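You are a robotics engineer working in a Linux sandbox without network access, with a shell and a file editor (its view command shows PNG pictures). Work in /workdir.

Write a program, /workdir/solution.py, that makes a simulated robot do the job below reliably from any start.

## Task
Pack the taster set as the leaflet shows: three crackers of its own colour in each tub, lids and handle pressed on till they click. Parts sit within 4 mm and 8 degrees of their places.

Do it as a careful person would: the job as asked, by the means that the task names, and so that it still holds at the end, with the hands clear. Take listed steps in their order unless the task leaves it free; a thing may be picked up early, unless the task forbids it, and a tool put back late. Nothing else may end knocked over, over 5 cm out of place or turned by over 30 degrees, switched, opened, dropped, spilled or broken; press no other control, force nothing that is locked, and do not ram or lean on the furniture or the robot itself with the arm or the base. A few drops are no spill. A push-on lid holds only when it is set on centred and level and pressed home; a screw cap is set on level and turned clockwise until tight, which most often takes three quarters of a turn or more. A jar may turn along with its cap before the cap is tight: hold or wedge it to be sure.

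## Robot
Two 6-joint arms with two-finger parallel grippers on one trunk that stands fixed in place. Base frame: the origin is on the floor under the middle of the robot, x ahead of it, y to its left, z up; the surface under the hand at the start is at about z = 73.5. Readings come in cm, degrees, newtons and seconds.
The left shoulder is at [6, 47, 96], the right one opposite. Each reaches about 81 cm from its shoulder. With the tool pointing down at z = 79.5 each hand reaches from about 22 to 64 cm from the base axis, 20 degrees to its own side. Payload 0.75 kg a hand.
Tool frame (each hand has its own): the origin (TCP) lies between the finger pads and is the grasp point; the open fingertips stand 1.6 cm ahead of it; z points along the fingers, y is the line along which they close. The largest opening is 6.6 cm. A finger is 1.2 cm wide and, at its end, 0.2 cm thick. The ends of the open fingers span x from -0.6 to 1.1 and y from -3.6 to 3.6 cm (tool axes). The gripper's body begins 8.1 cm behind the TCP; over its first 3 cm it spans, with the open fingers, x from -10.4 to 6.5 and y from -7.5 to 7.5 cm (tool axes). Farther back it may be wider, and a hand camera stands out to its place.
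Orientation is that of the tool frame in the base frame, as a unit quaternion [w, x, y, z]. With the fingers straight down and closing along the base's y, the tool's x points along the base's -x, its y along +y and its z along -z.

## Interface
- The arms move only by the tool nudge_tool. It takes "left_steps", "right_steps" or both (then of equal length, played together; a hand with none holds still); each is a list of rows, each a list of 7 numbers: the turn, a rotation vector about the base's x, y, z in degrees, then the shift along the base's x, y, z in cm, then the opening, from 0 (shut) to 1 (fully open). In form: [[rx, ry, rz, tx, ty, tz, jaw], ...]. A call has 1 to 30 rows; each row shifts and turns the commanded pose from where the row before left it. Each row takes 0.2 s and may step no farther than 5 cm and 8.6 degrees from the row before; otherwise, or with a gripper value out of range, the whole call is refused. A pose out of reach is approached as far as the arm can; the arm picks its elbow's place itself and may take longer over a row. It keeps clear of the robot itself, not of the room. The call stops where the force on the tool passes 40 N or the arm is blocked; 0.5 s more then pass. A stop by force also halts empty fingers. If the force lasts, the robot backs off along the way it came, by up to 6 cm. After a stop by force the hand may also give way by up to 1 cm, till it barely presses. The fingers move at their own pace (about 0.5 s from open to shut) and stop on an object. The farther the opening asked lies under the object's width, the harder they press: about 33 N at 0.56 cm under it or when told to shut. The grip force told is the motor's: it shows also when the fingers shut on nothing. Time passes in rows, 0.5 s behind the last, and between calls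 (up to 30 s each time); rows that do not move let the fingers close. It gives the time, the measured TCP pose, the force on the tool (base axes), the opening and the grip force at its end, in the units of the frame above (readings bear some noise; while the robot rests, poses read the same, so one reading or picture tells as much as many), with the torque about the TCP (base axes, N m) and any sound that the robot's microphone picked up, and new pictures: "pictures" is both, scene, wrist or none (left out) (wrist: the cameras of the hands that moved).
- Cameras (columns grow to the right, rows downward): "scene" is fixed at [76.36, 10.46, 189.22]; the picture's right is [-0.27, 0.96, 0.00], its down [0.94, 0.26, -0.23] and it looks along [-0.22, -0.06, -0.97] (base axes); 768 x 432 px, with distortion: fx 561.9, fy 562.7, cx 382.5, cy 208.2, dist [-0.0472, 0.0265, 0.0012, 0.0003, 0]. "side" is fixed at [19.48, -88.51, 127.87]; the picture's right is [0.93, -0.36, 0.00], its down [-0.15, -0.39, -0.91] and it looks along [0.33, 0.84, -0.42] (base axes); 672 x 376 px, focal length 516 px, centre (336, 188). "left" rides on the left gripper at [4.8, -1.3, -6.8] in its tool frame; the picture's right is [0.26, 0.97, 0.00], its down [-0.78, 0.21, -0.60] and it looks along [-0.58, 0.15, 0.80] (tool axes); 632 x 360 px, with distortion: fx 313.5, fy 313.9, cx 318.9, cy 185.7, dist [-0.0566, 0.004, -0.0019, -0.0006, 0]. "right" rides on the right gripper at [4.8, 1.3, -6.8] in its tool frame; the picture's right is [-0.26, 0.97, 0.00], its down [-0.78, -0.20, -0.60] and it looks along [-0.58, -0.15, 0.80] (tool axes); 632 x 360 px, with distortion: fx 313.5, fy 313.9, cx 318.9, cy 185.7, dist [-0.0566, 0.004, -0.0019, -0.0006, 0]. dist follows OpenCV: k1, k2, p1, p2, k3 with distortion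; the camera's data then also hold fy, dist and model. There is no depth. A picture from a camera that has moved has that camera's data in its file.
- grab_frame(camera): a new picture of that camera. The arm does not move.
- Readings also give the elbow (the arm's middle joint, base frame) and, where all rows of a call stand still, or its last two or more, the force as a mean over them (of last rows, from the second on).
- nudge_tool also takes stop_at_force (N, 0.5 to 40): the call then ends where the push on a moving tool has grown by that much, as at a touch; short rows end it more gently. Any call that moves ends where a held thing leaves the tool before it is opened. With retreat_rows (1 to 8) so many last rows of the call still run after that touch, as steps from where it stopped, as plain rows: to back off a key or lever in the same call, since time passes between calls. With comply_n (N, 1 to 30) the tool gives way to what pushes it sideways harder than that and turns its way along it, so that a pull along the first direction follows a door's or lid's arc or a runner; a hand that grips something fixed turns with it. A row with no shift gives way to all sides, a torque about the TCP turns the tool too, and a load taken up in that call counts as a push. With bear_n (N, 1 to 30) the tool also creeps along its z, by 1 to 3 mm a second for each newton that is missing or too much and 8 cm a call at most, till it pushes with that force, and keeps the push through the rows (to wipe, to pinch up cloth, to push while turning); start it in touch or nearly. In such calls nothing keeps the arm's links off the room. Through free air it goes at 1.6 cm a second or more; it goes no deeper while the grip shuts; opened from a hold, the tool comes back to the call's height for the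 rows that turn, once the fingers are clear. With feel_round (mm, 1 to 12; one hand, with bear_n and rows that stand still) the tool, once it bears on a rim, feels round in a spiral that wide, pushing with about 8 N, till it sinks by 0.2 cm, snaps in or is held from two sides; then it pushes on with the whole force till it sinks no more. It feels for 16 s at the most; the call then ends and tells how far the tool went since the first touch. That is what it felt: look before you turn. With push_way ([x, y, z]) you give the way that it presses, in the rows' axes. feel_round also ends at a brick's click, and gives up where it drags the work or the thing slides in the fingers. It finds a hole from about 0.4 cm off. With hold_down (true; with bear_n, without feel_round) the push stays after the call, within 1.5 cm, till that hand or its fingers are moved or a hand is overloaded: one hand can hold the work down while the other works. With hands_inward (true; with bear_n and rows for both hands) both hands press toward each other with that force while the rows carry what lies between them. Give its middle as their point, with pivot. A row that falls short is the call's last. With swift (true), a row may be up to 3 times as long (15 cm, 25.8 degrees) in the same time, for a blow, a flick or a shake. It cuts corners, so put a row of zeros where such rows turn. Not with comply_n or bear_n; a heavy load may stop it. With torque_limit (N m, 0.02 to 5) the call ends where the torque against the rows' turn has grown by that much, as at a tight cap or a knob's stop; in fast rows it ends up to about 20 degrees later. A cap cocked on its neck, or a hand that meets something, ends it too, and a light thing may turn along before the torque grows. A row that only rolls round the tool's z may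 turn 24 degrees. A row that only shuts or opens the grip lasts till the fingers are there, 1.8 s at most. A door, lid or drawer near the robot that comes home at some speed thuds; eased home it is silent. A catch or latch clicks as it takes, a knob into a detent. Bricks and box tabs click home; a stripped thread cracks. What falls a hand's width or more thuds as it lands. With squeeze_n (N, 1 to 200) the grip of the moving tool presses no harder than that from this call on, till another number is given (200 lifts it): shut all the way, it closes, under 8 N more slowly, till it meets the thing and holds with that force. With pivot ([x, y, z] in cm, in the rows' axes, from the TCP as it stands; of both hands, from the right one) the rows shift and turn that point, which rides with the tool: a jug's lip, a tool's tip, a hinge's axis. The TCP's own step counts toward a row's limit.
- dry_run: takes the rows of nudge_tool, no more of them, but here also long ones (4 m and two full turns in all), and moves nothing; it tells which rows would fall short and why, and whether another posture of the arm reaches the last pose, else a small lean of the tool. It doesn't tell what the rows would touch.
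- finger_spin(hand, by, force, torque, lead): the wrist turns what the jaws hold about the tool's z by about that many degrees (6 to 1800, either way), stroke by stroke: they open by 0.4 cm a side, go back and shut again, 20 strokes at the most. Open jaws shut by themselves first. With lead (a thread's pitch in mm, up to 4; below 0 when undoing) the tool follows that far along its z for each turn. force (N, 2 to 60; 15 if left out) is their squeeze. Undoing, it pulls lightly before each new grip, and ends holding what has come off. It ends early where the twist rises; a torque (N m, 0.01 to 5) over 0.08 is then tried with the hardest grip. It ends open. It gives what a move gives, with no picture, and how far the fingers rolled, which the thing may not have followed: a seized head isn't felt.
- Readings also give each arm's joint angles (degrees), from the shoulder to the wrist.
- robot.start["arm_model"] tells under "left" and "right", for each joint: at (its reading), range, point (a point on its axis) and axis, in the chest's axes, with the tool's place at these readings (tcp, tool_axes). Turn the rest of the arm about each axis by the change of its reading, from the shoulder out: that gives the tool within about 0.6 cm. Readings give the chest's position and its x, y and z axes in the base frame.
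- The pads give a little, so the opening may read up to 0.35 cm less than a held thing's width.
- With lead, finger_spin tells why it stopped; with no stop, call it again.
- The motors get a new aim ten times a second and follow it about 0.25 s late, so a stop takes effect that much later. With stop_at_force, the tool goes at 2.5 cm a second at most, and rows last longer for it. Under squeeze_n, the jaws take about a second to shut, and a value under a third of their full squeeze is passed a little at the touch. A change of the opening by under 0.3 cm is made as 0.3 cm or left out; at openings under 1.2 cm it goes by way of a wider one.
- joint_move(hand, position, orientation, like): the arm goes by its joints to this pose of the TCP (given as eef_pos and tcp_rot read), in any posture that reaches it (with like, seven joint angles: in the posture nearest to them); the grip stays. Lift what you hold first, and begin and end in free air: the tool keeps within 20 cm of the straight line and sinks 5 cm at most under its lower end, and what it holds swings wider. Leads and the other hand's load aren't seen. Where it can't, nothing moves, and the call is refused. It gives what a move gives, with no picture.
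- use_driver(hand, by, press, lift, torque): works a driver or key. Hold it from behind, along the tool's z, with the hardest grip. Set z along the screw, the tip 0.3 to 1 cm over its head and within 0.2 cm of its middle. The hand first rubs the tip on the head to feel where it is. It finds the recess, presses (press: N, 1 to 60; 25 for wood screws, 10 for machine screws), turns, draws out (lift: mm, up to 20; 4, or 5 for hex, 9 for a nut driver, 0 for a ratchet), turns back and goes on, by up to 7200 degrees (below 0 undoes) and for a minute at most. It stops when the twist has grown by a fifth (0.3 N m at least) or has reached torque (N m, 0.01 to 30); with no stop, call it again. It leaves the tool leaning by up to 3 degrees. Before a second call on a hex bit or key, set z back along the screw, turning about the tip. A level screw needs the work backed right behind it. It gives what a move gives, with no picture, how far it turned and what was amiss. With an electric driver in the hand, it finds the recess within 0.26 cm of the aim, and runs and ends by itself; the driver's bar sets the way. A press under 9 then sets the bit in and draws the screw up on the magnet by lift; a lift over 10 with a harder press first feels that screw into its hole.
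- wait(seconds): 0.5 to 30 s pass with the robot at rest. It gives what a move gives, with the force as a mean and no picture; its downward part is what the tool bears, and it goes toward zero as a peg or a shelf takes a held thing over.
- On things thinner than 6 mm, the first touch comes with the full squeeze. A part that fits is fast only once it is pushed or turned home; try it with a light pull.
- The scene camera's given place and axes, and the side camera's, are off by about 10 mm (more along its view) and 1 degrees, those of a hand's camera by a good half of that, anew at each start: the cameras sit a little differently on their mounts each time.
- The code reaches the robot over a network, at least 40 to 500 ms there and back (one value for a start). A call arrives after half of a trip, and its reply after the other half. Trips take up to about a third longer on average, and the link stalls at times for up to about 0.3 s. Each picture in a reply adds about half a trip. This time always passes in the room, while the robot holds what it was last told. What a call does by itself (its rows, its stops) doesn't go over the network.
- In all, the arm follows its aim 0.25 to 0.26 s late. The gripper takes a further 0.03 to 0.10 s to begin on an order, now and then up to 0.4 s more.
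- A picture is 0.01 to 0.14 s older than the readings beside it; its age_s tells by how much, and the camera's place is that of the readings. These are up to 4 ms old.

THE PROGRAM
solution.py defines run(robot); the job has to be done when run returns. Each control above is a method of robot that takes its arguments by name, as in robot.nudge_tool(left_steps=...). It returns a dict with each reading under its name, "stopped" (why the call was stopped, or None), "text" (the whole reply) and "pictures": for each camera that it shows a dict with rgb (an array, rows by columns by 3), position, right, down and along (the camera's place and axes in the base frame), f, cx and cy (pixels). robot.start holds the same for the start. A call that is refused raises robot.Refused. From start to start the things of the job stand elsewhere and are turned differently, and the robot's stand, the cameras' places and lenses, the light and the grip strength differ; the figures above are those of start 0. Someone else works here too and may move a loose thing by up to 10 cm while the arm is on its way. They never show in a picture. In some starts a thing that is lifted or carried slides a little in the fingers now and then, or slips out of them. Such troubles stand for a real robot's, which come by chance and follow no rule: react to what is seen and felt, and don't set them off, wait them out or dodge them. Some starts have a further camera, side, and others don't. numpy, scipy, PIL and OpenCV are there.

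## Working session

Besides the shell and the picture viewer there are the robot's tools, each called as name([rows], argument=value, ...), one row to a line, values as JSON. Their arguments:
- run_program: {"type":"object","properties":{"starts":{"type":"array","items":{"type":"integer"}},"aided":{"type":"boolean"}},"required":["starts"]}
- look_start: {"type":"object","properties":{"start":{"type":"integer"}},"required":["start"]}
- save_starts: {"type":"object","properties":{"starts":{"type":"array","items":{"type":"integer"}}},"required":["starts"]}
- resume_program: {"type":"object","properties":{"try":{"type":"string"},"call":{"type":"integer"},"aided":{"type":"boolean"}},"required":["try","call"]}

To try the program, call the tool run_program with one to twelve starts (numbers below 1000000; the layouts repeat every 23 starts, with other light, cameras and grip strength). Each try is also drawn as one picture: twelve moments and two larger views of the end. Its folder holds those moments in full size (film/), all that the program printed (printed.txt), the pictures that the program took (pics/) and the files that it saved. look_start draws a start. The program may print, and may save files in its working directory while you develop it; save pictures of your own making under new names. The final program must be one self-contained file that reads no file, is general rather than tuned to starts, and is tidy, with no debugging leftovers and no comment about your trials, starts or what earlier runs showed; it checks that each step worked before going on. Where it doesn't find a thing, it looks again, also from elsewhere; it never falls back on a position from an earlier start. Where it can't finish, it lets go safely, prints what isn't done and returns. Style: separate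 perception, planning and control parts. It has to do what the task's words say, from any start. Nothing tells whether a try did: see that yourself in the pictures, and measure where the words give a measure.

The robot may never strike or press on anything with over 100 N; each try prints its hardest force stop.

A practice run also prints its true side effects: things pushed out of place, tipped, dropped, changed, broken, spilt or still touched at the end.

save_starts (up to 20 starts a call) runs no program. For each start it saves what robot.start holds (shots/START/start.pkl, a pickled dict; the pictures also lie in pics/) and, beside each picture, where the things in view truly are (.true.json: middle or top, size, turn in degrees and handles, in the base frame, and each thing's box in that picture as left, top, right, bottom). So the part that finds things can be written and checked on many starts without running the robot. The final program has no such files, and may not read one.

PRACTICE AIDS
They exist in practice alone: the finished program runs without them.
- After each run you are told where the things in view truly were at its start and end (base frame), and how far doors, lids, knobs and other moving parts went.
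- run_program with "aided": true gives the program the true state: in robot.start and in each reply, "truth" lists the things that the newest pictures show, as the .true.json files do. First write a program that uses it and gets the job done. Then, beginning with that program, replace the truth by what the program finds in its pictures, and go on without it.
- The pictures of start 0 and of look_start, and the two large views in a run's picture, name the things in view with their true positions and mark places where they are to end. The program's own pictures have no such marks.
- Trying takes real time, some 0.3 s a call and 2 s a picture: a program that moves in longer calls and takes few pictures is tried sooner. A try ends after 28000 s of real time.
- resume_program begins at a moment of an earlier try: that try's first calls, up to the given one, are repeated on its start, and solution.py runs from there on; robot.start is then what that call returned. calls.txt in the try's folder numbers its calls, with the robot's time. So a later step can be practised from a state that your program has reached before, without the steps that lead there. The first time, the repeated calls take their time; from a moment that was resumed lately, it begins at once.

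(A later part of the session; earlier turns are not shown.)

```bash
cd /workdir && cat src/10_geometry.py
```

```text
"""Packs the taster set: tubs into the carrier, crackers into the tubs, then lids and handle.

Lengths are in cm and angles in radians unless a name says otherwise.  Poses are 4 x 4 matrices.
The file has five parts: geometry, perception, planning, control and the job itself.
"""
import itertools
from collections import namedtuple
from functools import partial

import cv2
import numpy as np
from scipy.spatial.transform import Rotation

# ======================================================================================
# Geometry: poses, the arms' kinematics and the sizes of the parts
# ======================================================================================

DEG = np.pi / 180
TABLE = 73.5
UP = np.array([0.0, 0.0, 1.0])
SIDES = ("left", "right")
OTHER = {"left": "right", "right": "left"}
OUTWARD = {"left": 1, "right": -1}


def unit(v):
    v = np.asarray(v, float)
    return v / (np.linalg.norm(v, axis=-1, keepdims=True) + 1e-12)


def wrap(angle):
    return (angle + np.pi) % (2 * np.pi) - np.pi


def turn(vector):
    """Rotation matrix of a rotation vector."""
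    return cv2.Rodrigues(np.asarray(vector, float))[0]


def turn_vector(matrix):
    return Rotation.from_matrix(matrix[:3, :3]).as_rotvec()


def about_y(angle):
    c, s = np.cos(angle), np.sin(angle)
    return np.array([[c, 0, s], [0, 1, 0], [-s, 0, c]])


def about_z(angle):
    c, s = np.cos(angle), np.sin(angle)
    return np.array([[c, -s, 0], [s, c, 0], [0, 0, 1]])


def pose(place=(0, 0, 0), axes=None):
    out = np.eye(4)
    out[:3, 3] = place
    if axes is not None:
        out[:3, :3] = axes
    return out


def inverse(frame):
    return pose(-frame[:3, :3].T @ frame[:3, 3], frame[:3, :3].T)


def apply(frame, points):
    return np.asarray(points, float) @ frame[:3, :3].T + frame[:3, 3]


def shifted(frame, shift):
    return pose(frame[:3, 3] + shift, frame[:3, :3])


def raised(frame, height):
    return shifted(frame, UP * height)


def nudged(frame, step):
    """The frame shifted by step[:3] and turned about its origin by step[3:], in outer axes."""
    return pose(frame[:3, 3] + step[:3], turn(step[3:]) @ frame[:3, :3])


def difference(frame, other):
    """The step that takes `other` to `frame`."""
    return np.r_[frame[:3, 3] - other[:3, 3], turn_vector(frame[:3, :3] @ other[:3, :3].T)]


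def strides(start, goal, length, angle):
    """Evenly spaced poses on the straight way to the goal, no farther apart than a length and an angle."""
    step = difference(goal, start)
    count = int(max(1, np.ceil(np.linalg.norm(step[:3]) / length), np.ceil(np.linalg.norm(step[3:]) / angle)))
    return [nudged(start, step * (k + 1) / count) for k in range(count)]


def heading(frame):
    return np.arctan2(frame[1, 0], frame[0, 0])


def tilt(frame):
    return np.arccos(np.clip(frame[2, 2], -1, 1))


def standing(x, y, yaw=0.0, z=TABLE):
    return pose((x, y, z), about_z(yaw))


def righted(frame):
    """The frame turned about its origin, the shortest way, till it stands upright."""
    return nudged(frame, np.r_[0, 0, 0, unit(np.cross(frame[:3, 2], UP)) * tilt(frame)])


def gap(a, b):
    """Distance between two frames as seen from above."""
    return np.linalg.norm(a[:2, 3] - b[:2, 3])


SHOULDER = {"left": np.array([6.0, 47.0, 96.0]), "right": np.array([6.0, -47.0, 96.0])}
UPPER_ARM = np.array([5.955, 0.0, 30.0])
FOREARM = 30.0
WRIST_TO_TCP = 19.96
TOOL_DOWN = np.diag([-1.0, 1.0, -1.0])


def links(side, q):
    """Joint axes, a point on each, and the tool's pose, for six joint angles."""
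    upper = about_z(q[0]) @ about_y(q[1])
    fore = upper @ about_y(q[2])
    rolled = fore @ about_z(q[3])
    hand = rolled @ about_y(q[4]) @ about_z(q[5])
    elbow = SHOULDER[side] + upper @ UPPER_ARM
    wrist = elbow + fore[:, 2] * FOREARM
    axes = np.array([UP, upper[:, 1], upper[:, 1], fore[:, 2], rolled[:, 1], hand[:, 2]])
    points = np.array([SHOULDER[side], SHOULDER[side], elbow, wrist, wrist, wrist])
    return axes, points, pose(wrist + hand[:, 2] * WRIST_TO_TCP, hand)


def forward(side, q):
    return links(side, q)[2]


def wrist_place(side, tool):
    """The middle of the wrist, from the shoulder."""
    return tool[:3, 3] - tool[:3, 2] * WRIST_TO_TCP - SHOULDER[side]


def wrist_reach(side, tool):
    return np.linalg.norm(wrist_place(side, tool))


def joints_for(side, tool):
    """Joint angles (elbow up) for a tool pose; a pose too far away gives the stretched arm."""
    wrist = wrist_place(side, tool)
    upper, crook = np.linalg.norm(UPPER_ARM), np.arctan2(UPPER_ARM[0], UPPER_ARM[2])
    bend = np.arccos(np.clip((wrist @ wrist - upper ** 2 - FOREARM ** 2) / (2 * upper * FOREARM), -1, 1))
    waist = np.arctan2(wrist[1], wrist[0])
    shoulder = (np.arctan2(np.hypot(*wrist[:2]), wrist[2]) - crook
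                - np.arctan2(FOREARM * np.sin(bend), upper + FOREARM * np.cos(bend)))
    m = (about_z(waist) @ about_y(shoulder + bend + crook)).T @ tool[:3, :3]
    return np.array([waist, shoulder, bend + crook, np.arctan2(m[1, 2], m[0, 2]),
                     np.arccos(np.clip(m[2, 2], -1, 1)), np.arctan2(m[2, 1], -m[2, 0])])


def gravity_torques(side, q):
    """What the arm's own weight asks of each joint, in N m."""
    axes, points, tool = links(side, q)
    shoulder, elbow, wrist = points[1:4]
    masses = ((0.79, 0.3 * shoulder + 0.7 * elbow, 2), (0.32, 0.65 * elbow + 0.35 * wrist, 3),
              (0.41, 0.15 * elbow + 0.85 * wrist, 4), (0.11, wrist + tool[:3, 2] * 4.7, 5),
              (0.75, wrist + tool[:3, :3] @ [-1.5, 0, 10], 6))
    torques = np.zeros(6)
    for mass, centre, count in masses:
        lever = centre - points[:count]
        torques[:count] += 0.0981 * mass * (lever[:, 0] * axes[:count, 1] - lever[:, 1] * axes[:count, 0])
    return torques


JOINT_STIFFNESS = np.array([300.0, 300.0, 280.0, 45.0, 55.0, 45.0])
JOINT_SAG = np.array([0, 0.125, 0.125, 0.45, 0.3, 0]) * DEG
JOINT_FRICTION = np.array([0.05, 0.19, 0.16, 0.16, 0.21, 0.13]) * DEG
FRICTION_GROWTH = 0.064 * DEG


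def command_for(side, q, ways):
    """The pose to command so that joints going these ways (-1 to 1) get to `q` despite weight and friction."""
    torques = gravity_torques(side, q)
    return forward(side, q - JOINT_SAG * torques + ways * (JOINT_FRICTION + FRICTION_GROWTH * np.abs(torques)))


def give(side, tool, point, force):
    """The step by which the soft joints let the tool yield to a force at a point."""
    axes, points, _ = links(side, joints_for(side, tool))
    angles = np.cross(axes, point - points) @ force / 100 / JOINT_STIFFNESS
    return angles @ np.c_[np.cross(axes, tool[:3, 3] - points), axes]


class ArmModel:
    """Links an arm's readings to where its hand and camera really are."""

    def __init__(self, side):
        self.side = side
        self.offsets = np.zeros(6)
        self.flex = np.zeros(6)
        self.mount = np.eye(4)

    def true_pose(self, q):
        return forward(self.side, q + self.offsets + self.flex * gravity_torques(self.side, q))

    def readings_for(self, tool):
        q = joints_for(self.side, tool) - self.offsets
        return q - self.flex * gravity_torques(self.side, q)


def read_joints(reply, side):
    """Joint angles from the tool's read pose, which is finer than the joint readings."""
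    w, x, y, z = reply[side + "_tcp_rot"]
    return joints_for(side, pose(reply[side + "_eef_pos"], Rotation.from_quat([x, y, z, w]).as_matrix()))


COLOURS = ("green", "orange", "red")

# The carrier's frame lies on the table under its middle; x runs from the green socket to the red.
PLATE = (13.2, 4.16, 0.7)
SOCKET_X = {"green": -7.23, "orange": 0.0, "red": 7.23}
RING_OUTER, RING_INNER, RING_TOP = 2.896, 2.414, 2.4
DISC_RADIUS = 2.0
BOSS_X, BOSS_OUTER, BOSS_INNER, BOSS_TOP = 11.85, 1.034, 0.52, 2.44

# Tubs, lids and crackers have their frames in the middle of their undersides.
TUB_HEIGHT, TUB_RADIUS, TUB_FOOT, TUB_FLOOR = 7.17, 2.57, 2.15, 0.4
TUB_RIM = (2.513, 7.19)
TUB_BAND = ((2.478, 4.97), (2.53, 6.12))
LID_HEIGHT, LID_RADIUS, LID_OVERLAP = 1.15, 2.85, 0.75
CRACKER_HEIGHT, CRACKER_RADIUS = 1.65, 1.5
CRACKER_PROFILE = ((0.62, 0.05), (1.06, 0.25), (1.47, 0.75), (1.47, 0.85), (1.06, 1.35), (0.62, 1.55))
TRAY_FLOOR = TABLE + 0.4
LID_ON_TUB = pose(UP * (TUB_HEIGHT - LID_OVERLAP))
CRACKER_IN_MOUTH = pose(UP * (TUB_HEIGHT - 0.45))

# The handle's frame lies midway between the ends of its legs, with x along the bar.
HANDLE_HEIGHT, HANDLE_RADIUS, HANDLE_BEND = 11.3, 0.47, 2.25
HANDLE_GRIP, GRIP_CORNER = (4.2, 0.75, 0.64), 0.2
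PEGS = np.array([[-BOSS_X, 0, 0], [BOSS_X, 0, 0]])
STAND = (13.47, 2.42, 0.8)
HANDLE_IN_STAND = 0.84

# Each thing's rough shape, as upright posts along its x axis: x, radius and height.
SHAPES = {"tub": [(0, TUB_RADIUS, TUB_HEIGHT)],
          "lid": [(0, LID_RADIUS, LID_HEIGHT)],
          "cracker": [(0, CRACKER_RADIUS, CRACKER_HEIGHT)],
          "carrier": [(x, 4.5, PLATE[2]) for x in np.linspace(-10, 10, 9)]
          + [(x, RING_OUTER, RING_TOP) for x in SOCKET_X.values()] + [(x, BOSS_OUTER, BOSS_TOP) for x in PEGS[:, 0]],
          "handle": [(x, 0.8, HANDLE_HEIGHT + HANDLE_GRIP[2]) for x in np.linspace(-BOSS_X, BOSS_X, 21)],
          "stand": [(x, 2.6, STAND[2]) for x in np.linspace(-12, 12, 11)] + [(x, 1.1, 1.9) for x in PEGS[:, 0]]}

# A finger in tool axes: its end, and how its edges run per cm toward the wrist.
TIP_Z, TIP_FRONT, TIP_BACK, TIP_THICKNESS = 1.7, 0.87, -0.11, 0.228
PAD_X = (TIP_FRONT + TIP_BACK) / 2
OUTER_EDGE = np.array([0.204, 0.427, -1.0])
INNER_EDGE = np.array([-0.362, 0.1, -1.0])
FULL_OPENING = 6.6
```

```bash
cd /workdir && cat src/40_control.py
```

```text
# ======================================================================================
# Control: moving a hand, gripping and pressing
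# ======================================================================================

class Trouble(Exception):
    """A step of the job could not be done."""


def need(value, complaint):
    """The value, unless it is None or False."""
    if value is None or value is False or value is np.False_:
        raise Trouble(complaint)
    return value


class Link:
    """The robot, its newest readings and the number of clicks that it has heard."""

    def __init__(self, robot):
        self.robot, self.reply, self.clicks = robot, robot.start, 0

    def call(self, control, **arguments):
        try:
            self.reply = getattr(self.robot, control)(**arguments)
        except self.robot.Refused as refusal:
            raise Trouble(str(refusal)) from None
        self.clicks += str(self.reply.get("heard")).count("snap")

    def overhead_view(self):
        picture = self.robot.grab_frame(camera="scene")["pictures"]["scene"]
        view = View(picture, told_camera(picture))
        view.hide_robot(5)
        return view


class Hand:
    """One arm.  Poses given to it and read from it are true poses, not the robot's readings.

    `load` is the thing that it holds and `held` that thing's pose in the tool's frame.
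    """

    def __init__(self, link, side):
        self.link, self.side, self.model = link, side, ArmModel(side)
        self.aim = self.command = self.reading
        self.ways = np.zeros(6)
        self.trim = np.zeros(6)
        self.jaw = 1.0
        self.load = self.held = self.width = None
        self.parked = False

    @property
    def reading(self):
        return forward(self.side, read_joints(self.link.reply, self.side))

    @property
    def pose(self):
        return self.model.true_pose(read_joints(self.link.reply, self.side))

    @property
    def opening(self):
        return self.link.reply[self.side + "_gripper_width"]

    @property
    def push(self):
        return np.linalg.norm(self.link.reply[self.side + "_force"])

    def _aim_for(self, tool):
        return nudged(forward(self.side, self.model.readings_for(tool)), self.trim)

    def _rows_to(self, aim):
        """Rows that make the readings go to a pose close by."""
        q = joints_for(self.side, aim)
        self.ways = np.clip(self.ways + wrap(q - joints_for(self.side, self.aim)) / (0.3 * DEG), -1, 1)
        self.aim, rows = aim, []
        for command in strides(self.command, command_for(self.side, q, self.ways), 4.9, 8.4 * DEG):
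            step, self.command = difference(command, self.command), command
            rows.append([*(step[3:] / DEG), *step[:3], self.jaw])
        return rows

    def _send(self, aims, speed=4.0, still=0, **options):
        """Plays straight legs through poses of the readings, at `speed` cm a row at most."""
        rows = []
        for aim in aims:
            for stride in strides(self.aim, aim, speed, 7.8 * DEG):
                rows += self._rows_to(stride)
        rows += [[0.0] * 6 + [self.jaw]] * still
        self.parked = False
        while rows:
            batch, rows = rows[:30], rows[30:]
            self.link.call("nudge_tool", **{self.side + "_steps": batch}, **({} if rows else options))
            self._check()

    def _check(self):
        """Raises if the last call was cut short or the load is gone."""
        stop = self.link.reply["stopped"] or ""
        if "out of reach" in self.link.reply["text"]:
            stop = stop or f"a pose is out of the {self.side} hand's reach"
        if stop:
            self.aim = self.command = self.reading
        if self.load is not None and ("left the tool" in stop or self.opening < self.width / 2):
            stop, self.load = f"the {self.load} has slipped out of the fingers", None
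        if stop:
            raise Trouble(stop.split(";")[0])

    def jump(self, tool):
        """Goes to a pose in free air by the joints, which also makes the commanded pose known."""
        self.trim = np.zeros(6)
        aim = self._aim_for(tool)
        x, y, z, w = Rotation.from_matrix(aim[:3, :3]).as_quat()
        self.link.call("joint_move", hand=self.side, position=list(aim[:3, 3]), orientation=[w, x, y, z])
        self.aim = self.command = aim
        self.parked = np.allclose(tool, rest_pose(self.side))

    def move(self, *tools, **options):
        self._send([self._aim_for(tool) for tool in tools], **options)

    def travel(self, tools, **options):
        """Follows a route; what was learnt of the friction at its start fades on the way."""
        aims = []
        for tool in tools:
            aims.append(self._aim_for(tool))
            self.trim = 0.7 * self.trim
        self._send(aims, speed=4.5 if self.load is None else 3.5, **options)

    def shift(self, step, **options):
        self._send([shifted(self.aim, step)], **options)

    def rise_to(self, z):
        """Goes straight up to a height, if it is below it, and makes sure that it has."""
        for _ in range(4):
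            if self.pose[2, 3] > z - 0.7:
                return
            self.shift(UP * (z - self.pose[2, 3]), speed=1)
        raise Trouble(f"the {self.side} hand does not rise")

    def relax(self):
        """Stays where it is, without pushing or pulling."""
        self.aim, self.ways = self.reading, np.zeros(6)
        self._send([self.aim], still=1)

    def look(self, tools=()):
        """Follows a route, if any, and takes a picture with this hand's camera."""
        self.travel(tools, still=1, pictures="wrist")
        return WristView(self.link.reply, self.model)

    def arrive(self, tool, tolerance, points=((0, 0, 0),)):
        """Comes down onto a pose, again and again, till the `points` of the tool are within tolerance.

        The joints' friction leaves the hand off its command, but by much the same each time it
        arrives the same way, so each miss is taken off the next command.  What is left is scatter.
        """
        wanted = apply(tool, points)
        for attempt in range(8):
            self.move(*run_in(self.side, tool))
            misses, twist = apply(self.pose, points) - wanted, difference(self.pose, tool)[3:]
            worst = max(np.linalg.norm(misses[:, :2], axis=1).max(), 0.4 * np.abs(misses[:, 2]).max(),
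                        tolerance * np.linalg.norm(twist) / (1.2 * DEG))
            if worst < tolerance + 0.035 * max(attempt - 1, 0):
                return
            if len(wanted) == 1 and np.linalg.norm(twist) < 0.7 * DEG:
                twist = np.zeros(3)
            gain = 1.0 if attempt == 0 or worst > 0.4 else 0.55
            self.trim = self.trim - gain * np.r_[misses.mean(0) - np.cross(twist, wanted.mean(0) - tool[:3, 3]), twist]
        raise Trouble(f"the {self.side} hand does not get to its place")

    def lower(self, tool):
        """Goes on straight down, from an arrival, to a pose."""
        self.move(tool, speed=0.8)
        short = self.pose[2, 3] - tool[2, 3]
        if 0.12 < short < 0.7:
            self.shift(-short * UP)

    def press(self, tool, point, forces):
        """Pushes a point of the tool straight down on its place at a pose, harder and harder, till it clicks.

        The soft joints turn the command's depth into force; they also yield sideways, which is
        allowed for.  It ends early if the point sinks past its place.  The push is taken off at the end.
        """
        clicks, place = self.link.clicks, apply(tool, point)
        for force in forces:
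            self._send([nudged(self._aim_for(tool), -give(self.side, tool, place, force * UP))], speed=0.4)
            above = apply(self.pose, point)[2] - place[2]
            if self.link.clicks > clicks or self.push > 37 or above < -0.5:
                break
        self.relax()
        return above

    def set_jaws(self, opening):
        self.jaw = float(np.clip(opening / FULL_OPENING, 0, 1))
        self._send([], still=1)

    def take(self, thing, grip):
        """Shuts the fingers on a thing, which they centre, and checks its width."""
        self.jaw = 0.0
        self._send([], still=1, squeeze_n=grip.squeeze)
        self._send([], still=2)
        if not grip.widths[0] < self.opening < grip.widths[1]:
            self.set_jaws(grip.opening)
            raise Trouble(f"the fingers do not close well on the {thing}")
        self.load, self.held, self.width = thing, inverse(self.pose) @ thing.frame, self.opening
        if grip is not GRIPS["leg"]:
            self.held[1, 3] -= apply(self.held, UP * grip.height)[1]

    def let_go(self, opening):
        self.load = self.held = None
        self.set_jaws(opening)
```

```bash
cd /workdir && cat src/50_job.py
```

```text
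# ======================================================================================
# The job
# ======================================================================================

# Views are given by distance, then azimuth off the arm's bearing, slant and roll in degrees.
FIRST_CALIBRATION = ((34, 0, 40, 0), (34, 35, 35, 20), (34, -35, 45, -20), (33, 10, 22, -25), (36, -10, 55, 25))
CLOSE_CALIBRATION = ((28, 0, 20, 0), (26, 40, 35, 0), (26, -30, 40, 0))
SURVEY = {"left": (((42, 6), 38, -10, 45), ((62, 10), 40, 0, 45), ((65, 40), 38, 0, 36), ((48, 34), 36, 0, 22)),
          "right": (((52, -42), 38, -10, 45), ((68, -38), 36, 0, 42), ((66, -16), 38, 0, 45),
                    ((48, -8), 38, 10, 50), ((50, -24), 38, 0, 50), ((38, -24), 34, -10, 22))}
SEARCH = {side: [((x, y * way), 30, azimuth * way, slant) for x, y, azimuth, slant in (
    (34, 48, 0, 10), (56, 50, 20, 35), (58, 24, -25, 35), (42, 14, 25, 30), (26, 4, -20, 25), (28, 22, 0, 15))]
    for side, way in OUTWARD.items()}
PEG_VIEWS = ((30, 25, 45), (30, 50, 35), (30, -50, 40))
PRESS_FORCES = (6, 12, 18, 24, 29, 33, 37, 40, 43, 46, 49, 52, 55)


class Worker:
    """Both hands and what is known of the table: getting about, picking up and putting down."""

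    def __init__(self, robot):
        self.link = Link(robot)
        self.hands = {side: Hand(self.link, side) for side in SIDES}
        self.calibration = Calibration({side: hand.model for side, hand in self.hands.items()})
        self.bench = Bench()

    # ---- Getting about ----

    def outline(self, hand):
        """Points on a hand and its load, and the obstacles to them."""
        points = np.vstack([hand_points(hand.opening), apply(hand.held, hand.load.corners())])
        return points, obstacles(self.bench, self.bench.moving_with(hand.load))

    def way(self, hand, goal):
        """A hand's route to a pose, with what it holds."""
        if hand.load is None:
            return free_route(hand.side, hand.pose, goal, hand_points(FULL_OPENING), obstacles(self.bench))
        return route(hand.side, hand.pose, goal, *self.outline(hand), 4.0 if hand.load.kind == "carrier" else 1.9)

    def made_clear(self, hand, tool):
        """The pose, raised if need be till the hand and its load are well above everything."""
        points, posts = self.outline(hand)
        return raised(tool, max(lift_needed(apply(tool, points), posts, 1.9), 0))

    def park(self, hand):
        if not hand.parked and hand.load is None:
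            hand.jaw = 1.0
            hand.travel(self.way(hand, rest_pose(hand.side)))
            hand.parked = True

    def take_turn(self, side):
        """The hand of a side, with the other one out of its way."""
        self.park(self.hands[OTHER[side]])
        return self.hands[side]

    def holder(self, thing):
        return next((hand for hand in self.hands.values() if hand.load is thing), None)

    def look_from(self, hand, tool):
        return hand.look(self.way(hand, tool))

    def look_at(self, hand, target, *view):
        tool = lookout(hand.model, obstacles(self.bench), target, *view)
        return self.look_from(hand, need(tool, "there is no place to look from"))

    # ---- Getting to know the arms and the table ----

    def get_ready(self):
        """Learns how the cameras sit and where the hands truly are, and takes stock of the table."""
        for hand in self.hands.values():
            self.learn_mount(hand)
        score, self.bench.carrier.frame = search_carrier([self.link.overhead_view()], WORK_AREA)
        if score < 0.4:
            score, self.bench.carrier.frame = search_carrier(self.survey(SURVEY), WORK_AREA)
        need(score > 0.4, "the carrier is not to be seen")
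        views = []
        for side in SIDES:
            views += self.calibrate(side, FIRST_CALIBRATION) + self.survey(SURVEY, [side])
        for view in views:
            view.refresh()
        self.take_stock(views, {})

    def learn_mount(self, hand):
        """Finds how the camera sits on a hand, from wherever its fingers stand out well."""
        mount = find_mount(self.link.robot.start, hand.side)
        for shift in ((0, 0, 0), (12, 0, 0), (14, -12 * OUTWARD[hand.side], -4)):
            if mount is None:
                hand.jump(shifted(rest_pose(hand.side), shift))
                hand.look()
                mount = find_mount(self.link.reply, hand.side)
        hand.model.mount = need(mount, f"the {hand.side} fingers are not to be seen")
        hand.jump(rest_pose(hand.side))

    def calibrate(self, side, wanted_views):
        """Looks at the carrier from several sides, to set an arm's readings right."""
        hand, bench, views, fits = self.take_turn(side), self.bench, [], 0
        for wanted in wanted_views:
            views.append(self.look_at(hand, bench.carrier.frame[:3, 3], *wanted))
            fit = locate_carrier(views[-1], bench.carrier.frame, bench.filled)
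            if fit is not None and fit.agreeing > 100:
                self.calibration.add(views[-1], fit)
                bench.move(bench.carrier, self.calibration.carrier)
                fits += 1
        need(2 * fits > len(wanted_views), "the carrier is not where it was")
        return views

    def survey(self, wanted_views, sides=SIDES):
        """Pictures of the table, from those of the wanted views that can be had."""
        views = []
        for side in sides:
            hand, posts = self.take_turn(side), obstacles(self.bench)
            tools = [lookout(hand.model, posts, (*target, TABLE), *view) for target, *view in wanted_views[side]]
            views += [self.look_from(hand, tool) for tool in tools if tool is not None]
        return views

    def take_stock(self, views, known):
        """Finds the loose things in the views; if one is missing, it looks from other places too."""
        self.bench.take_stock(views, known)
        if not self.bench.complete:
            self.bench.take_stock(views + self.survey(SEARCH), known)

    def see_carrier(self, view):
        """The carrier's pose as a view shows it; the bench takes note of it too."""
        fit = need(locate_carrier(view, self.bench.carrier.frame, self.bench.filled), "the carrier is not where it was")
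        self.bench.move(self.bench.carrier, standing(*fit.frame[:2, 3], heading(fit.frame)))
        return fit.frame

    def see_tub(self, tub, view):
        tub.frame = need(locate_seated(view, tub, self.bench.socket(tub.colour)), f"the {tub} is not in its socket")
        return tub.frame

    def view_set(self):
        """Close pictures of the carrier and all that is in it, one by each hand."""
        return [self.look_at(self.take_turn(side), self.bench.carrier.frame[:3, 3] + 4 * UP, 28, 20 * OUTWARD[side], 35)
                for side in SIDES]

    # ---- Picking up ----

    def pick_up(self, thing, make_plan, find):
        """Grips a thing as planned; `find(view)` checks its place on the way in.  Gives the hand and the plan."""
        grip = GRIPS[thing.kind]
        for _ in range(6):
            plan = need(make_plan(), f"there is no way to move the {thing}")
            hand, planned = self.take_turn(plan.side), thing.frame
            hand.jaw = 1.0
            find(self.look_from(hand, peek_pose(plan.grasp)))
            if has_moved(thing, planned):
                continue
            hand.jaw = grip.opening / FULL_OPENING
            hand.arrive(raised(shifted(plan.grasp, difference(thing.frame, planned)[:3]), grip.hover), 0.2)
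            find(hand.look())
            if has_moved(thing, planned):
                continue
            grasp = shifted(plan.grasp, difference(thing.frame, planned)[:3])
            if gap(grasp, hand.pose) > 0.18:
                hand.arrive(raised(grasp, grip.hover), 0.15)
            hand.lower(grasp)
            hand.take(thing, grip)
            return hand, plan
        raise Trouble(f"the {thing} does not stay in its place")

    def pick_up_part(self, part, seat, host=None):
        def find(view):
            part.frame = need(self.bench.find_again(view, part), f"the {part} is not where it was")

        need(part.frame, f"the {part} is not to be seen")
        return self.pick_up(part, partial(plan_transfer, self.bench, part, seat, host), find)[0]

    # ---- Putting down ----

    def see_load(self, hand, view):
        """Notes how the held part lies in the fingers, and says by how much that has changed."""
        part, before = hand.load, hand.held
        hand.held = need(locate_held([view], part, view.tool, before), f"the {part} is not to be seen in the hand")
        view.hide(apply(view.tool @ hand.held, part.corners()))
        return np.linalg.norm(apply(hand.held, part.corners()) - apply(before, part.corners()), axis=1).max()

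    def look_over(self, hand, tools, find_seat):
        """Sees the held part and its seat in one picture, from the best of some poses that shows both."""
        tools = [self.made_clear(hand, tool) for tool in tools]
        costs = [round(tool[2, 3] - tools[0][2, 3]) + 9 * (not reachable(hand.side, tool, 59)) for tool in tools]
        for _, tool in sorted(zip(costs, tools), key=first):
            view = self.look_from(hand, tool)
            try:
                self.see_load(hand, view)
                return find_seat(view)
            except Trouble as trouble:
                complaint = str(trouble)
        raise Trouble(complaint)

    def bring_over(self, hand, seat, find_seat, heights, host=None):
        """Carries the held part to just above its seat.  Gives the tool pose that seats it.

        `heights` are those for looking at the seat and for the last stop above it.
        """
        part = hand.load
        for _ in range(5):
            plan = need(plan_release(self.bench, part, hand.side, hand.pose, hand.held, seat, host),
                        f"there is no way to put the {part} in its place")
            seat = self.look_over(hand, look_over_poses(hand.model, plan.release, seat, heights[0]), find_seat)
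            tool = seating(plan.release, hand.held, seat)
            change = difference(tool, plan.release)
            if np.linalg.norm(change[:3]) < 1.5 and np.linalg.norm(change[3:]) < 6 * DEG:
                hand.travel(self.way(hand, raised(tool, heights[1] + 1.8)))
                hand.arrive(raised(tool, heights[1]), 0.1, [hand.held[:3, 3]])
                if self.see_load(hand, hand.look()) < 0.35:
                    return tool
        raise Trouble(f"the {part} does not come to rest over its place")

    def stand_on_table(self, hand, tool):
        """Lowers what the hand holds onto the table, where the tool pose has it stand, and lets go."""
        thing, frame = hand.load, tool @ hand.held
        hand.travel(self.way(hand, raised(tool, 3)))
        hand.arrive(raised(tool, 1.0), 0.4)
        hand.move(raised(tool, -0.2), speed=0.4)
        hand.let_go(GRIPS[thing.kind].opening)
        self.bench.move(thing, standing(*frame[:2, 3], heading(frame)))

    def set_aside(self, hand):
        """Stands what a hand holds on a free part of the table."""
        thing = hand.load
        hand.rise_to(TABLE + 12)
        if thing.kind in LOOKS:
            view = hand.look()
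            hand.held = any_of([locate_held([view], thing, view.tool, hand.held), hand.held])
        plan = need(plan_set_aside(self.bench, thing, hand.side, hand.pose, hand.held),
                    f"there is no room to put the {thing} down")
        hand.travel(self.way(hand, raised(plan.release, 6)))
        self.stand_on_table(hand, plan.release)

    def free(self, hand):
        """Gets rid of a hand's load, safely, and parks the hand."""
        if hand.load is not None and hand.load.packed:
            hand.let_go(GRIPS[hand.load.kind].opening)
        if hand.load is not None:
            self.set_aside(hand)
        if not hand.parked:
            hand.rise_to(min(hand.pose[2, 3] + 3, TABLE + 18))
            self.park(hand)
            hand.jump(rest_pose(hand.side))

    def recover(self):
        """Frees the hands and takes stock of the table anew.  A hand that has the handle keeps it."""
        bench = self.bench
        keeper = None if bench.handle.packed else self.holder(bench.handle)
        for hand in self.hands.values():
            if hand is not keeper:
                self.free(hand)
        if keeper is not None:
            keeper.rise_to(min(keeper.pose[2, 3] + 3, TABLE + 18))
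            return
        views = self.survey(SURVEY)
        score, carrier = search_carrier(views, WORK_AREA, bench.carrier.frame if bench.filled else None)
        need(score > 0.3, "the carrier is not to be seen")
        bench.move(bench.carrier, carrier)
        close = self.view_set()
        self.see_carrier(close[-1])
        self.take_stock(views + close, bench.check_sockets(close))


class Packer(Worker):
    """The leaflet's steps.  Each can be tried again after `recover`."""

    def fetch_carrier(self):
        """Brings the carrier to where both hands work best on it, as soon as there is a way."""
        carrier = self.bench.carrier
        for _ in range(3):
            if at_work_place(carrier.frame) or plan_carrier(self.bench) is None:
                break
            hand, plan = self.pick_up(carrier, partial(plan_carrier, self.bench), self.see_carrier)
            self.stand_on_table(hand, plan.release)
            self.see_carrier(self.look_at(hand, carrier.frame[:3, 3], 30, 0, 30))
        if at_work_place(carrier.frame) and not at_work_place(self.calibration.carrier):
            for hand in sorted(self.hands.values(), key=lambda hand: hand.parked):
                self.calibrate(hand.side, CLOSE_CALIBRATION)

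    def seat_tub(self, tub):
        def find_socket(view):
            return self.see_carrier(view) @ pose((SOCKET_X[tub.colour], 0, PLATE[2]))

        hand = self.pick_up_part(tub, self.bench.socket(tub.colour))
        for _ in range(4):
            tool = self.bring_over(hand, self.bench.socket(tub.colour), find_socket, (4, 2.2))
            hand.move(raised(tool, 0.9), speed=0.5)
            if hand.pose[2, 3] < tool[2, 3] + 1.35:
                hand.move(raised(tool, -0.1), speed=0.5)
                self.see_load(hand, hand.look())
                off = difference(hand.pose @ hand.held, tool @ hand.held)
                if np.linalg.norm(off[:3]) < 0.7 and tilt(hand.pose @ hand.held) < 7 * DEG:
                    break
            hand.move(raised(tool, 3.5), speed=1)
        else:
            raise Trouble(f"the {tub} does not go into its socket")
        hand.let_go(6.0)
        tub.frame = self.bench.socket(tub.colour)
        self.see_tub(tub, hand.look(way_out(tool)))
        tub.packed = True

    def drop_in_cracker(self, cracker):
        """Lets a cracker go in its tub's mouth; the fingers then close in, to be sure that it is gone."""
        tub = self.bench.tubs[cracker.colour]
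        hand = self.pick_up_part(cracker, tub.frame @ CRACKER_IN_MOUTH, tub)
        tool = self.bring_over(hand, tub.frame @ CRACKER_IN_MOUTH,
                               lambda view: self.see_tub(tub, view) @ CRACKER_IN_MOUTH, (2.7, 0.9), tub)
        hand.move(tool, speed=0.5)
        held = hand.held
        hand.let_go(hand.opening + 0.45)
        hand.set_jaws(2.0)
        if hand.opening > 2.45:
            hand.load, hand.held = cracker, held
            raise Trouble(f"the {cracker} does not fall into its tub")
        cracker.frame, cracker.packed = tub.frame, True
        hand.rise_to(tool[2, 3] + 2.5)
        hand.jaw = 1.0
        self.see_tub(tub, hand.look(way_out(tool)[1:]))

    def press_home(self, thing):
        """Presses on the top of a lid or the handle, with shut fingers, till it clicks."""
        clicks, fingertips = self.link.clicks, (PAD_X, 0, TIP_Z)
        plan = need(plan_press(self.bench, thing), f"there is no way to press on the {thing}")
        hand = self.take_turn(plan.side)
        hand.jaw = 0.0
        hand.travel(self.way(hand, raised(plan.grasp, 3)))
        hand.arrive(raised(plan.grasp, 0.7), 0.15, [fingertips])
        hand.press(plan.grasp, fingertips, PRESS_FORCES)
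        hand.move(raised(plan.grasp, 4), speed=2)
        hand.jaw = 1.0
        need(self.link.clicks > clicks, f"the {thing} does not click")

    def press_on_lid(self, lid):
        tub, clicks = self.bench.tubs[lid.colour], self.link.clicks
        hand = self.pick_up_part(lid, tub.frame @ LID_ON_TUB, tub)
        tool = self.bring_over(hand, tub.frame @ LID_ON_TUB, lambda view: self.see_tub(tub, view) @ LID_ON_TUB,
                               (4, 1.25), tub)
        need(hand.press(tool, hand.held[:3, 3], [3]) < 0.45, f"the {lid} does not go onto its tub")
        hand.let_go(FULL_OPENING)
        lid.frame = tub.frame @ LID_ON_TUB
        view = hand.look(way_out(tool))
        if self.link.clicks == clicks:
            laid = need(locate_on_tub(view, lid, tub.frame), f"the {lid} does not lie on its tub")
            need(gap(laid, tub.frame) < 0.6 and tilt(laid) < 6 * DEG, f"the {lid} lies askew on its tub")
            self.press_home(lid)
        lid.packed = True

    def draw_handle(self):
        """Takes the handle out of its stand by a leg."""
        bench, handle, grip = self.bench, self.bench.handle, GRIPS["leg"]
        handle.frame = raised(need(bench.stand.frame, "the handle's stand is not to be seen"), HANDLE_IN_STAND)
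        hand = self.take_turn(need(plan_handover(bench), "there is no way to draw the handle").side)
        views = [self.look_at(hand, apply(handle.frame, (0, 0, 4)), 32, 10 * OUTWARD[hand.side], 50)]
        score, stand = search_stand(views, around(bench.stand.frame, 13))
        if score > 0.5:
            bench.stand.frame, handle.frame = stand, raised(stand, HANDLE_IN_STAND)
        views.append(self.look_at(hand, apply(handle.frame, (9 * OUTWARD[hand.side], 0, 4)), 24, 0, 55))
        handle.frame = need(locate_standing_handle(views, handle.frame, 1.0), "the handle is not in its stand")
        plan = need(plan_handover(bench, [hand.side]), "there is no way to draw the handle")
        hand.jaw = grip.opening / FULL_OPENING
        before_leg = shifted(plan.grasp, 2 * UP - 5 * ahead_of(plan.grasp))
        hand.travel(self.way(hand, before_leg))
        try:
            hand.arrive(plan.grasp, 0.2)
            hand.take(handle, grip)
        except Trouble:
            hand.move(before_leg, speed=2)
            raise
        hand.shift(4.5 * UP, speed=0.5)

    def hand_over_handle(self, giver):
        """Holds the handle out by its leg, and takes it by the bar with the other hand."""
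        handle, grip, hand = self.bench.handle, GRIPS["handle"], self.hands[OTHER[giver.side]]
        handle.frame = giver.pose @ giver.held
        plan = need(plan_showing(self.bench, giver.side, [(0, giver.pose)]), "there is no way to hand the handle over")
        giver.travel(self.way(giver, plan.release))
        giver.arrive(plan.release, 0.5)
        handle.frame = giver.pose @ giver.held
        view = self.look_at(hand, apply(handle.frame, (0, 0, 8)), 24, -10 * OUTWARD[giver.side], 25)
        giver.held = need(locate_held([view], handle, giver.pose, giver.held), "the handle is not to be seen in the hand")
        handle.frame = giver.pose @ giver.held
        need(tilt(handle.frame) < 12 * DEG, "the handle has turned in the fingers")
        grasp = bar_grasp(handle.frame, OUTWARD[giver.side])
        hand.jaw = grip.opening / FULL_OPENING
        hand.move(raised(grasp, 5))
        hand.arrive(grasp, 0.12)
        hand.take(handle, grip)
        giver.let_go(5)
        giver.shift(-5.5 * ahead_of(giver.pose), speed=2)
        self.park(giver)

    def see_handle(self, hand):
        """The other hand looks how the handle hangs over the carrier.  Gives the tool pose that starts it in."""
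        bench, watcher, views, tools = self.bench, self.hands[OTHER[hand.side]], [], []
        bench.handle.frame = hand.pose @ hand.held
        target = bench.carrier.frame[:3, 3] + (0, 3 * OUTWARD[watcher.side], 4.5)
        for distance, azimuth, slant in PEG_VIEWS:
            views.append(self.look_at(watcher, target, distance, azimuth * OUTWARD[watcher.side], slant))
            tools.append(hand.pose)
        self.see_carrier(views[0])
        carrier, held = locate_over_carrier(views, tools, bench, hand.held)
        hand.held = need(held, "the handle is not to be seen over the carrier")
        return over_bosses(carrier, hand.pose, hand.held)

    def press_in_handle(self, hand):
        """Sets the handle's legs into their holes and presses on it, still holding its bar."""
        handle, clicks = self.bench.handle, self.link.clicks
        tool = over_bosses(self.bench.carrier.frame, hand.pose, hand.held)
        for _ in range(4):
            hand.travel(self.way(hand, raised(tool, 1.5)))
            hand.arrive(raised(tool, 1.5), 0.3, apply(hand.held, PEGS))
            before, tool = tool, self.see_handle(hand)
            if gap(tool, before) < 1.0 and np.linalg.norm(difference(tool, before)[3:]) < 4 * DEG:
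                break
        else:
            raise Trouble("the handle does not come to rest over the carrier")
        hand.arrive(raised(tool, 0.35), 0.1, apply(hand.held, PEGS))
        home = raised(tool, PLATE[2] - BOSS_TOP)
        seat = home @ hand.held
        hand.press(home, hand.held[:3, 3], (0, *PRESS_FORCES))
        if self.link.clicks == clicks:
            self.see_handle(hand)
            misses = apply(hand.pose @ hand.held, PEGS) - apply(seat, PEGS)
            need(np.linalg.norm(misses, axis=1).max() < 0.8, "the handle does not go into its holes")
        handle.frame, handle.packed = seat, self.link.clicks > clicks
        hand.let_go(GRIPS["handle"].opening)
        hand.rise_to(hand.pose[2, 3] + 5)

    def fit_handle(self, handle):
        """Goes on with the handle from wherever it now is."""
        if self.holder(handle) is None and (handle.frame is None or gap(handle.frame, self.bench.carrier.frame) > 1):
            self.draw_handle()
        if self.holder(handle) is not None and abs(inverse(self.holder(handle).held)[0, 3]) > BOSS_X / 2:
            self.hand_over_handle(self.holder(handle))
        if self.holder(handle) is not None:
            self.press_in_handle(self.holder(handle))
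        if not handle.packed:
            self.press_home(handle)
            handle.packed = True

    def pack(self, part):
        if self.holder(part) is None:
            self.fetch_carrier()
        {"tub": self.seat_tub, "cracker": self.drop_in_cracker, "lid": self.press_on_lid,
         "handle": self.fit_handle}[part.kind](part)

    def step(self, part):
        """Packs a part or, failing that, gets ready for another try.  Says whether the work can go on."""
        clicks = self.link.clicks
        if attempt(f"Packing the {part}", partial(self.pack, part)):
            return True
        part.failures += 1
        part.packed |= part.kind in ("lid", "handle") and self.link.clicks > clicks
        return attempt("Taking stock", self.recover, ATTEMPTS)

    def inspect(self):
        """Checks that the lids and the handle, which have clicked, are seen in their places."""
        bench, views = self.bench, self.view_set()
        for colour, lid in bench.lids.items():
            need(any_of(locate_on_tub(view, lid, bench.socket(colour)) for view in views), f"the {lid} is not to be seen")
        handle = need(locate_standing_handle(views, bench.handle.frame, BOSS_TOP - PLATE[2]), "the handle is not to be seen")
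        need(gap(handle, bench.carrier.frame) < 1 and tilt(handle) < 8 * DEG, "the handle stands askew")

    def finish(self):
        """Leaves the hands empty and clear, and tells how far the job has got."""
        left = [str(part) for part in (*self.bench.parts, self.bench.handle) if not part.packed]
        sound = not left and attempt("Checking the set", self.inspect, 2)
        for hand in sorted(self.hands.values(), key=lambda hand: hand.load is not None):
            attempt(f"Clearing the {hand.side} hand", partial(self.free, hand), ATTEMPTS)
        if left:
            print(f"Not done. Not packed: {', '.join(left)}.")
        else:
            print("The taster set is packed." if sound else "All parts went in, but the last look does not confirm it.")


def attempt(name, action, tries=1):
    """Says whether an action goes through in so many tries, and prints what gets in its way."""
    for _ in range(tries):
        try:
            action()
            return True
        except Trouble as trouble:
            print(f"{name}: {trouble}.")
    return False


def run(robot):
    packer = Packer(robot)
    going = attempt("Getting ready", packer.get_ready, ATTEMPTS)
    while going and (part := next_part(packer.bench)) is not None:
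        going = packer.step(part)
    packer.finish()
```

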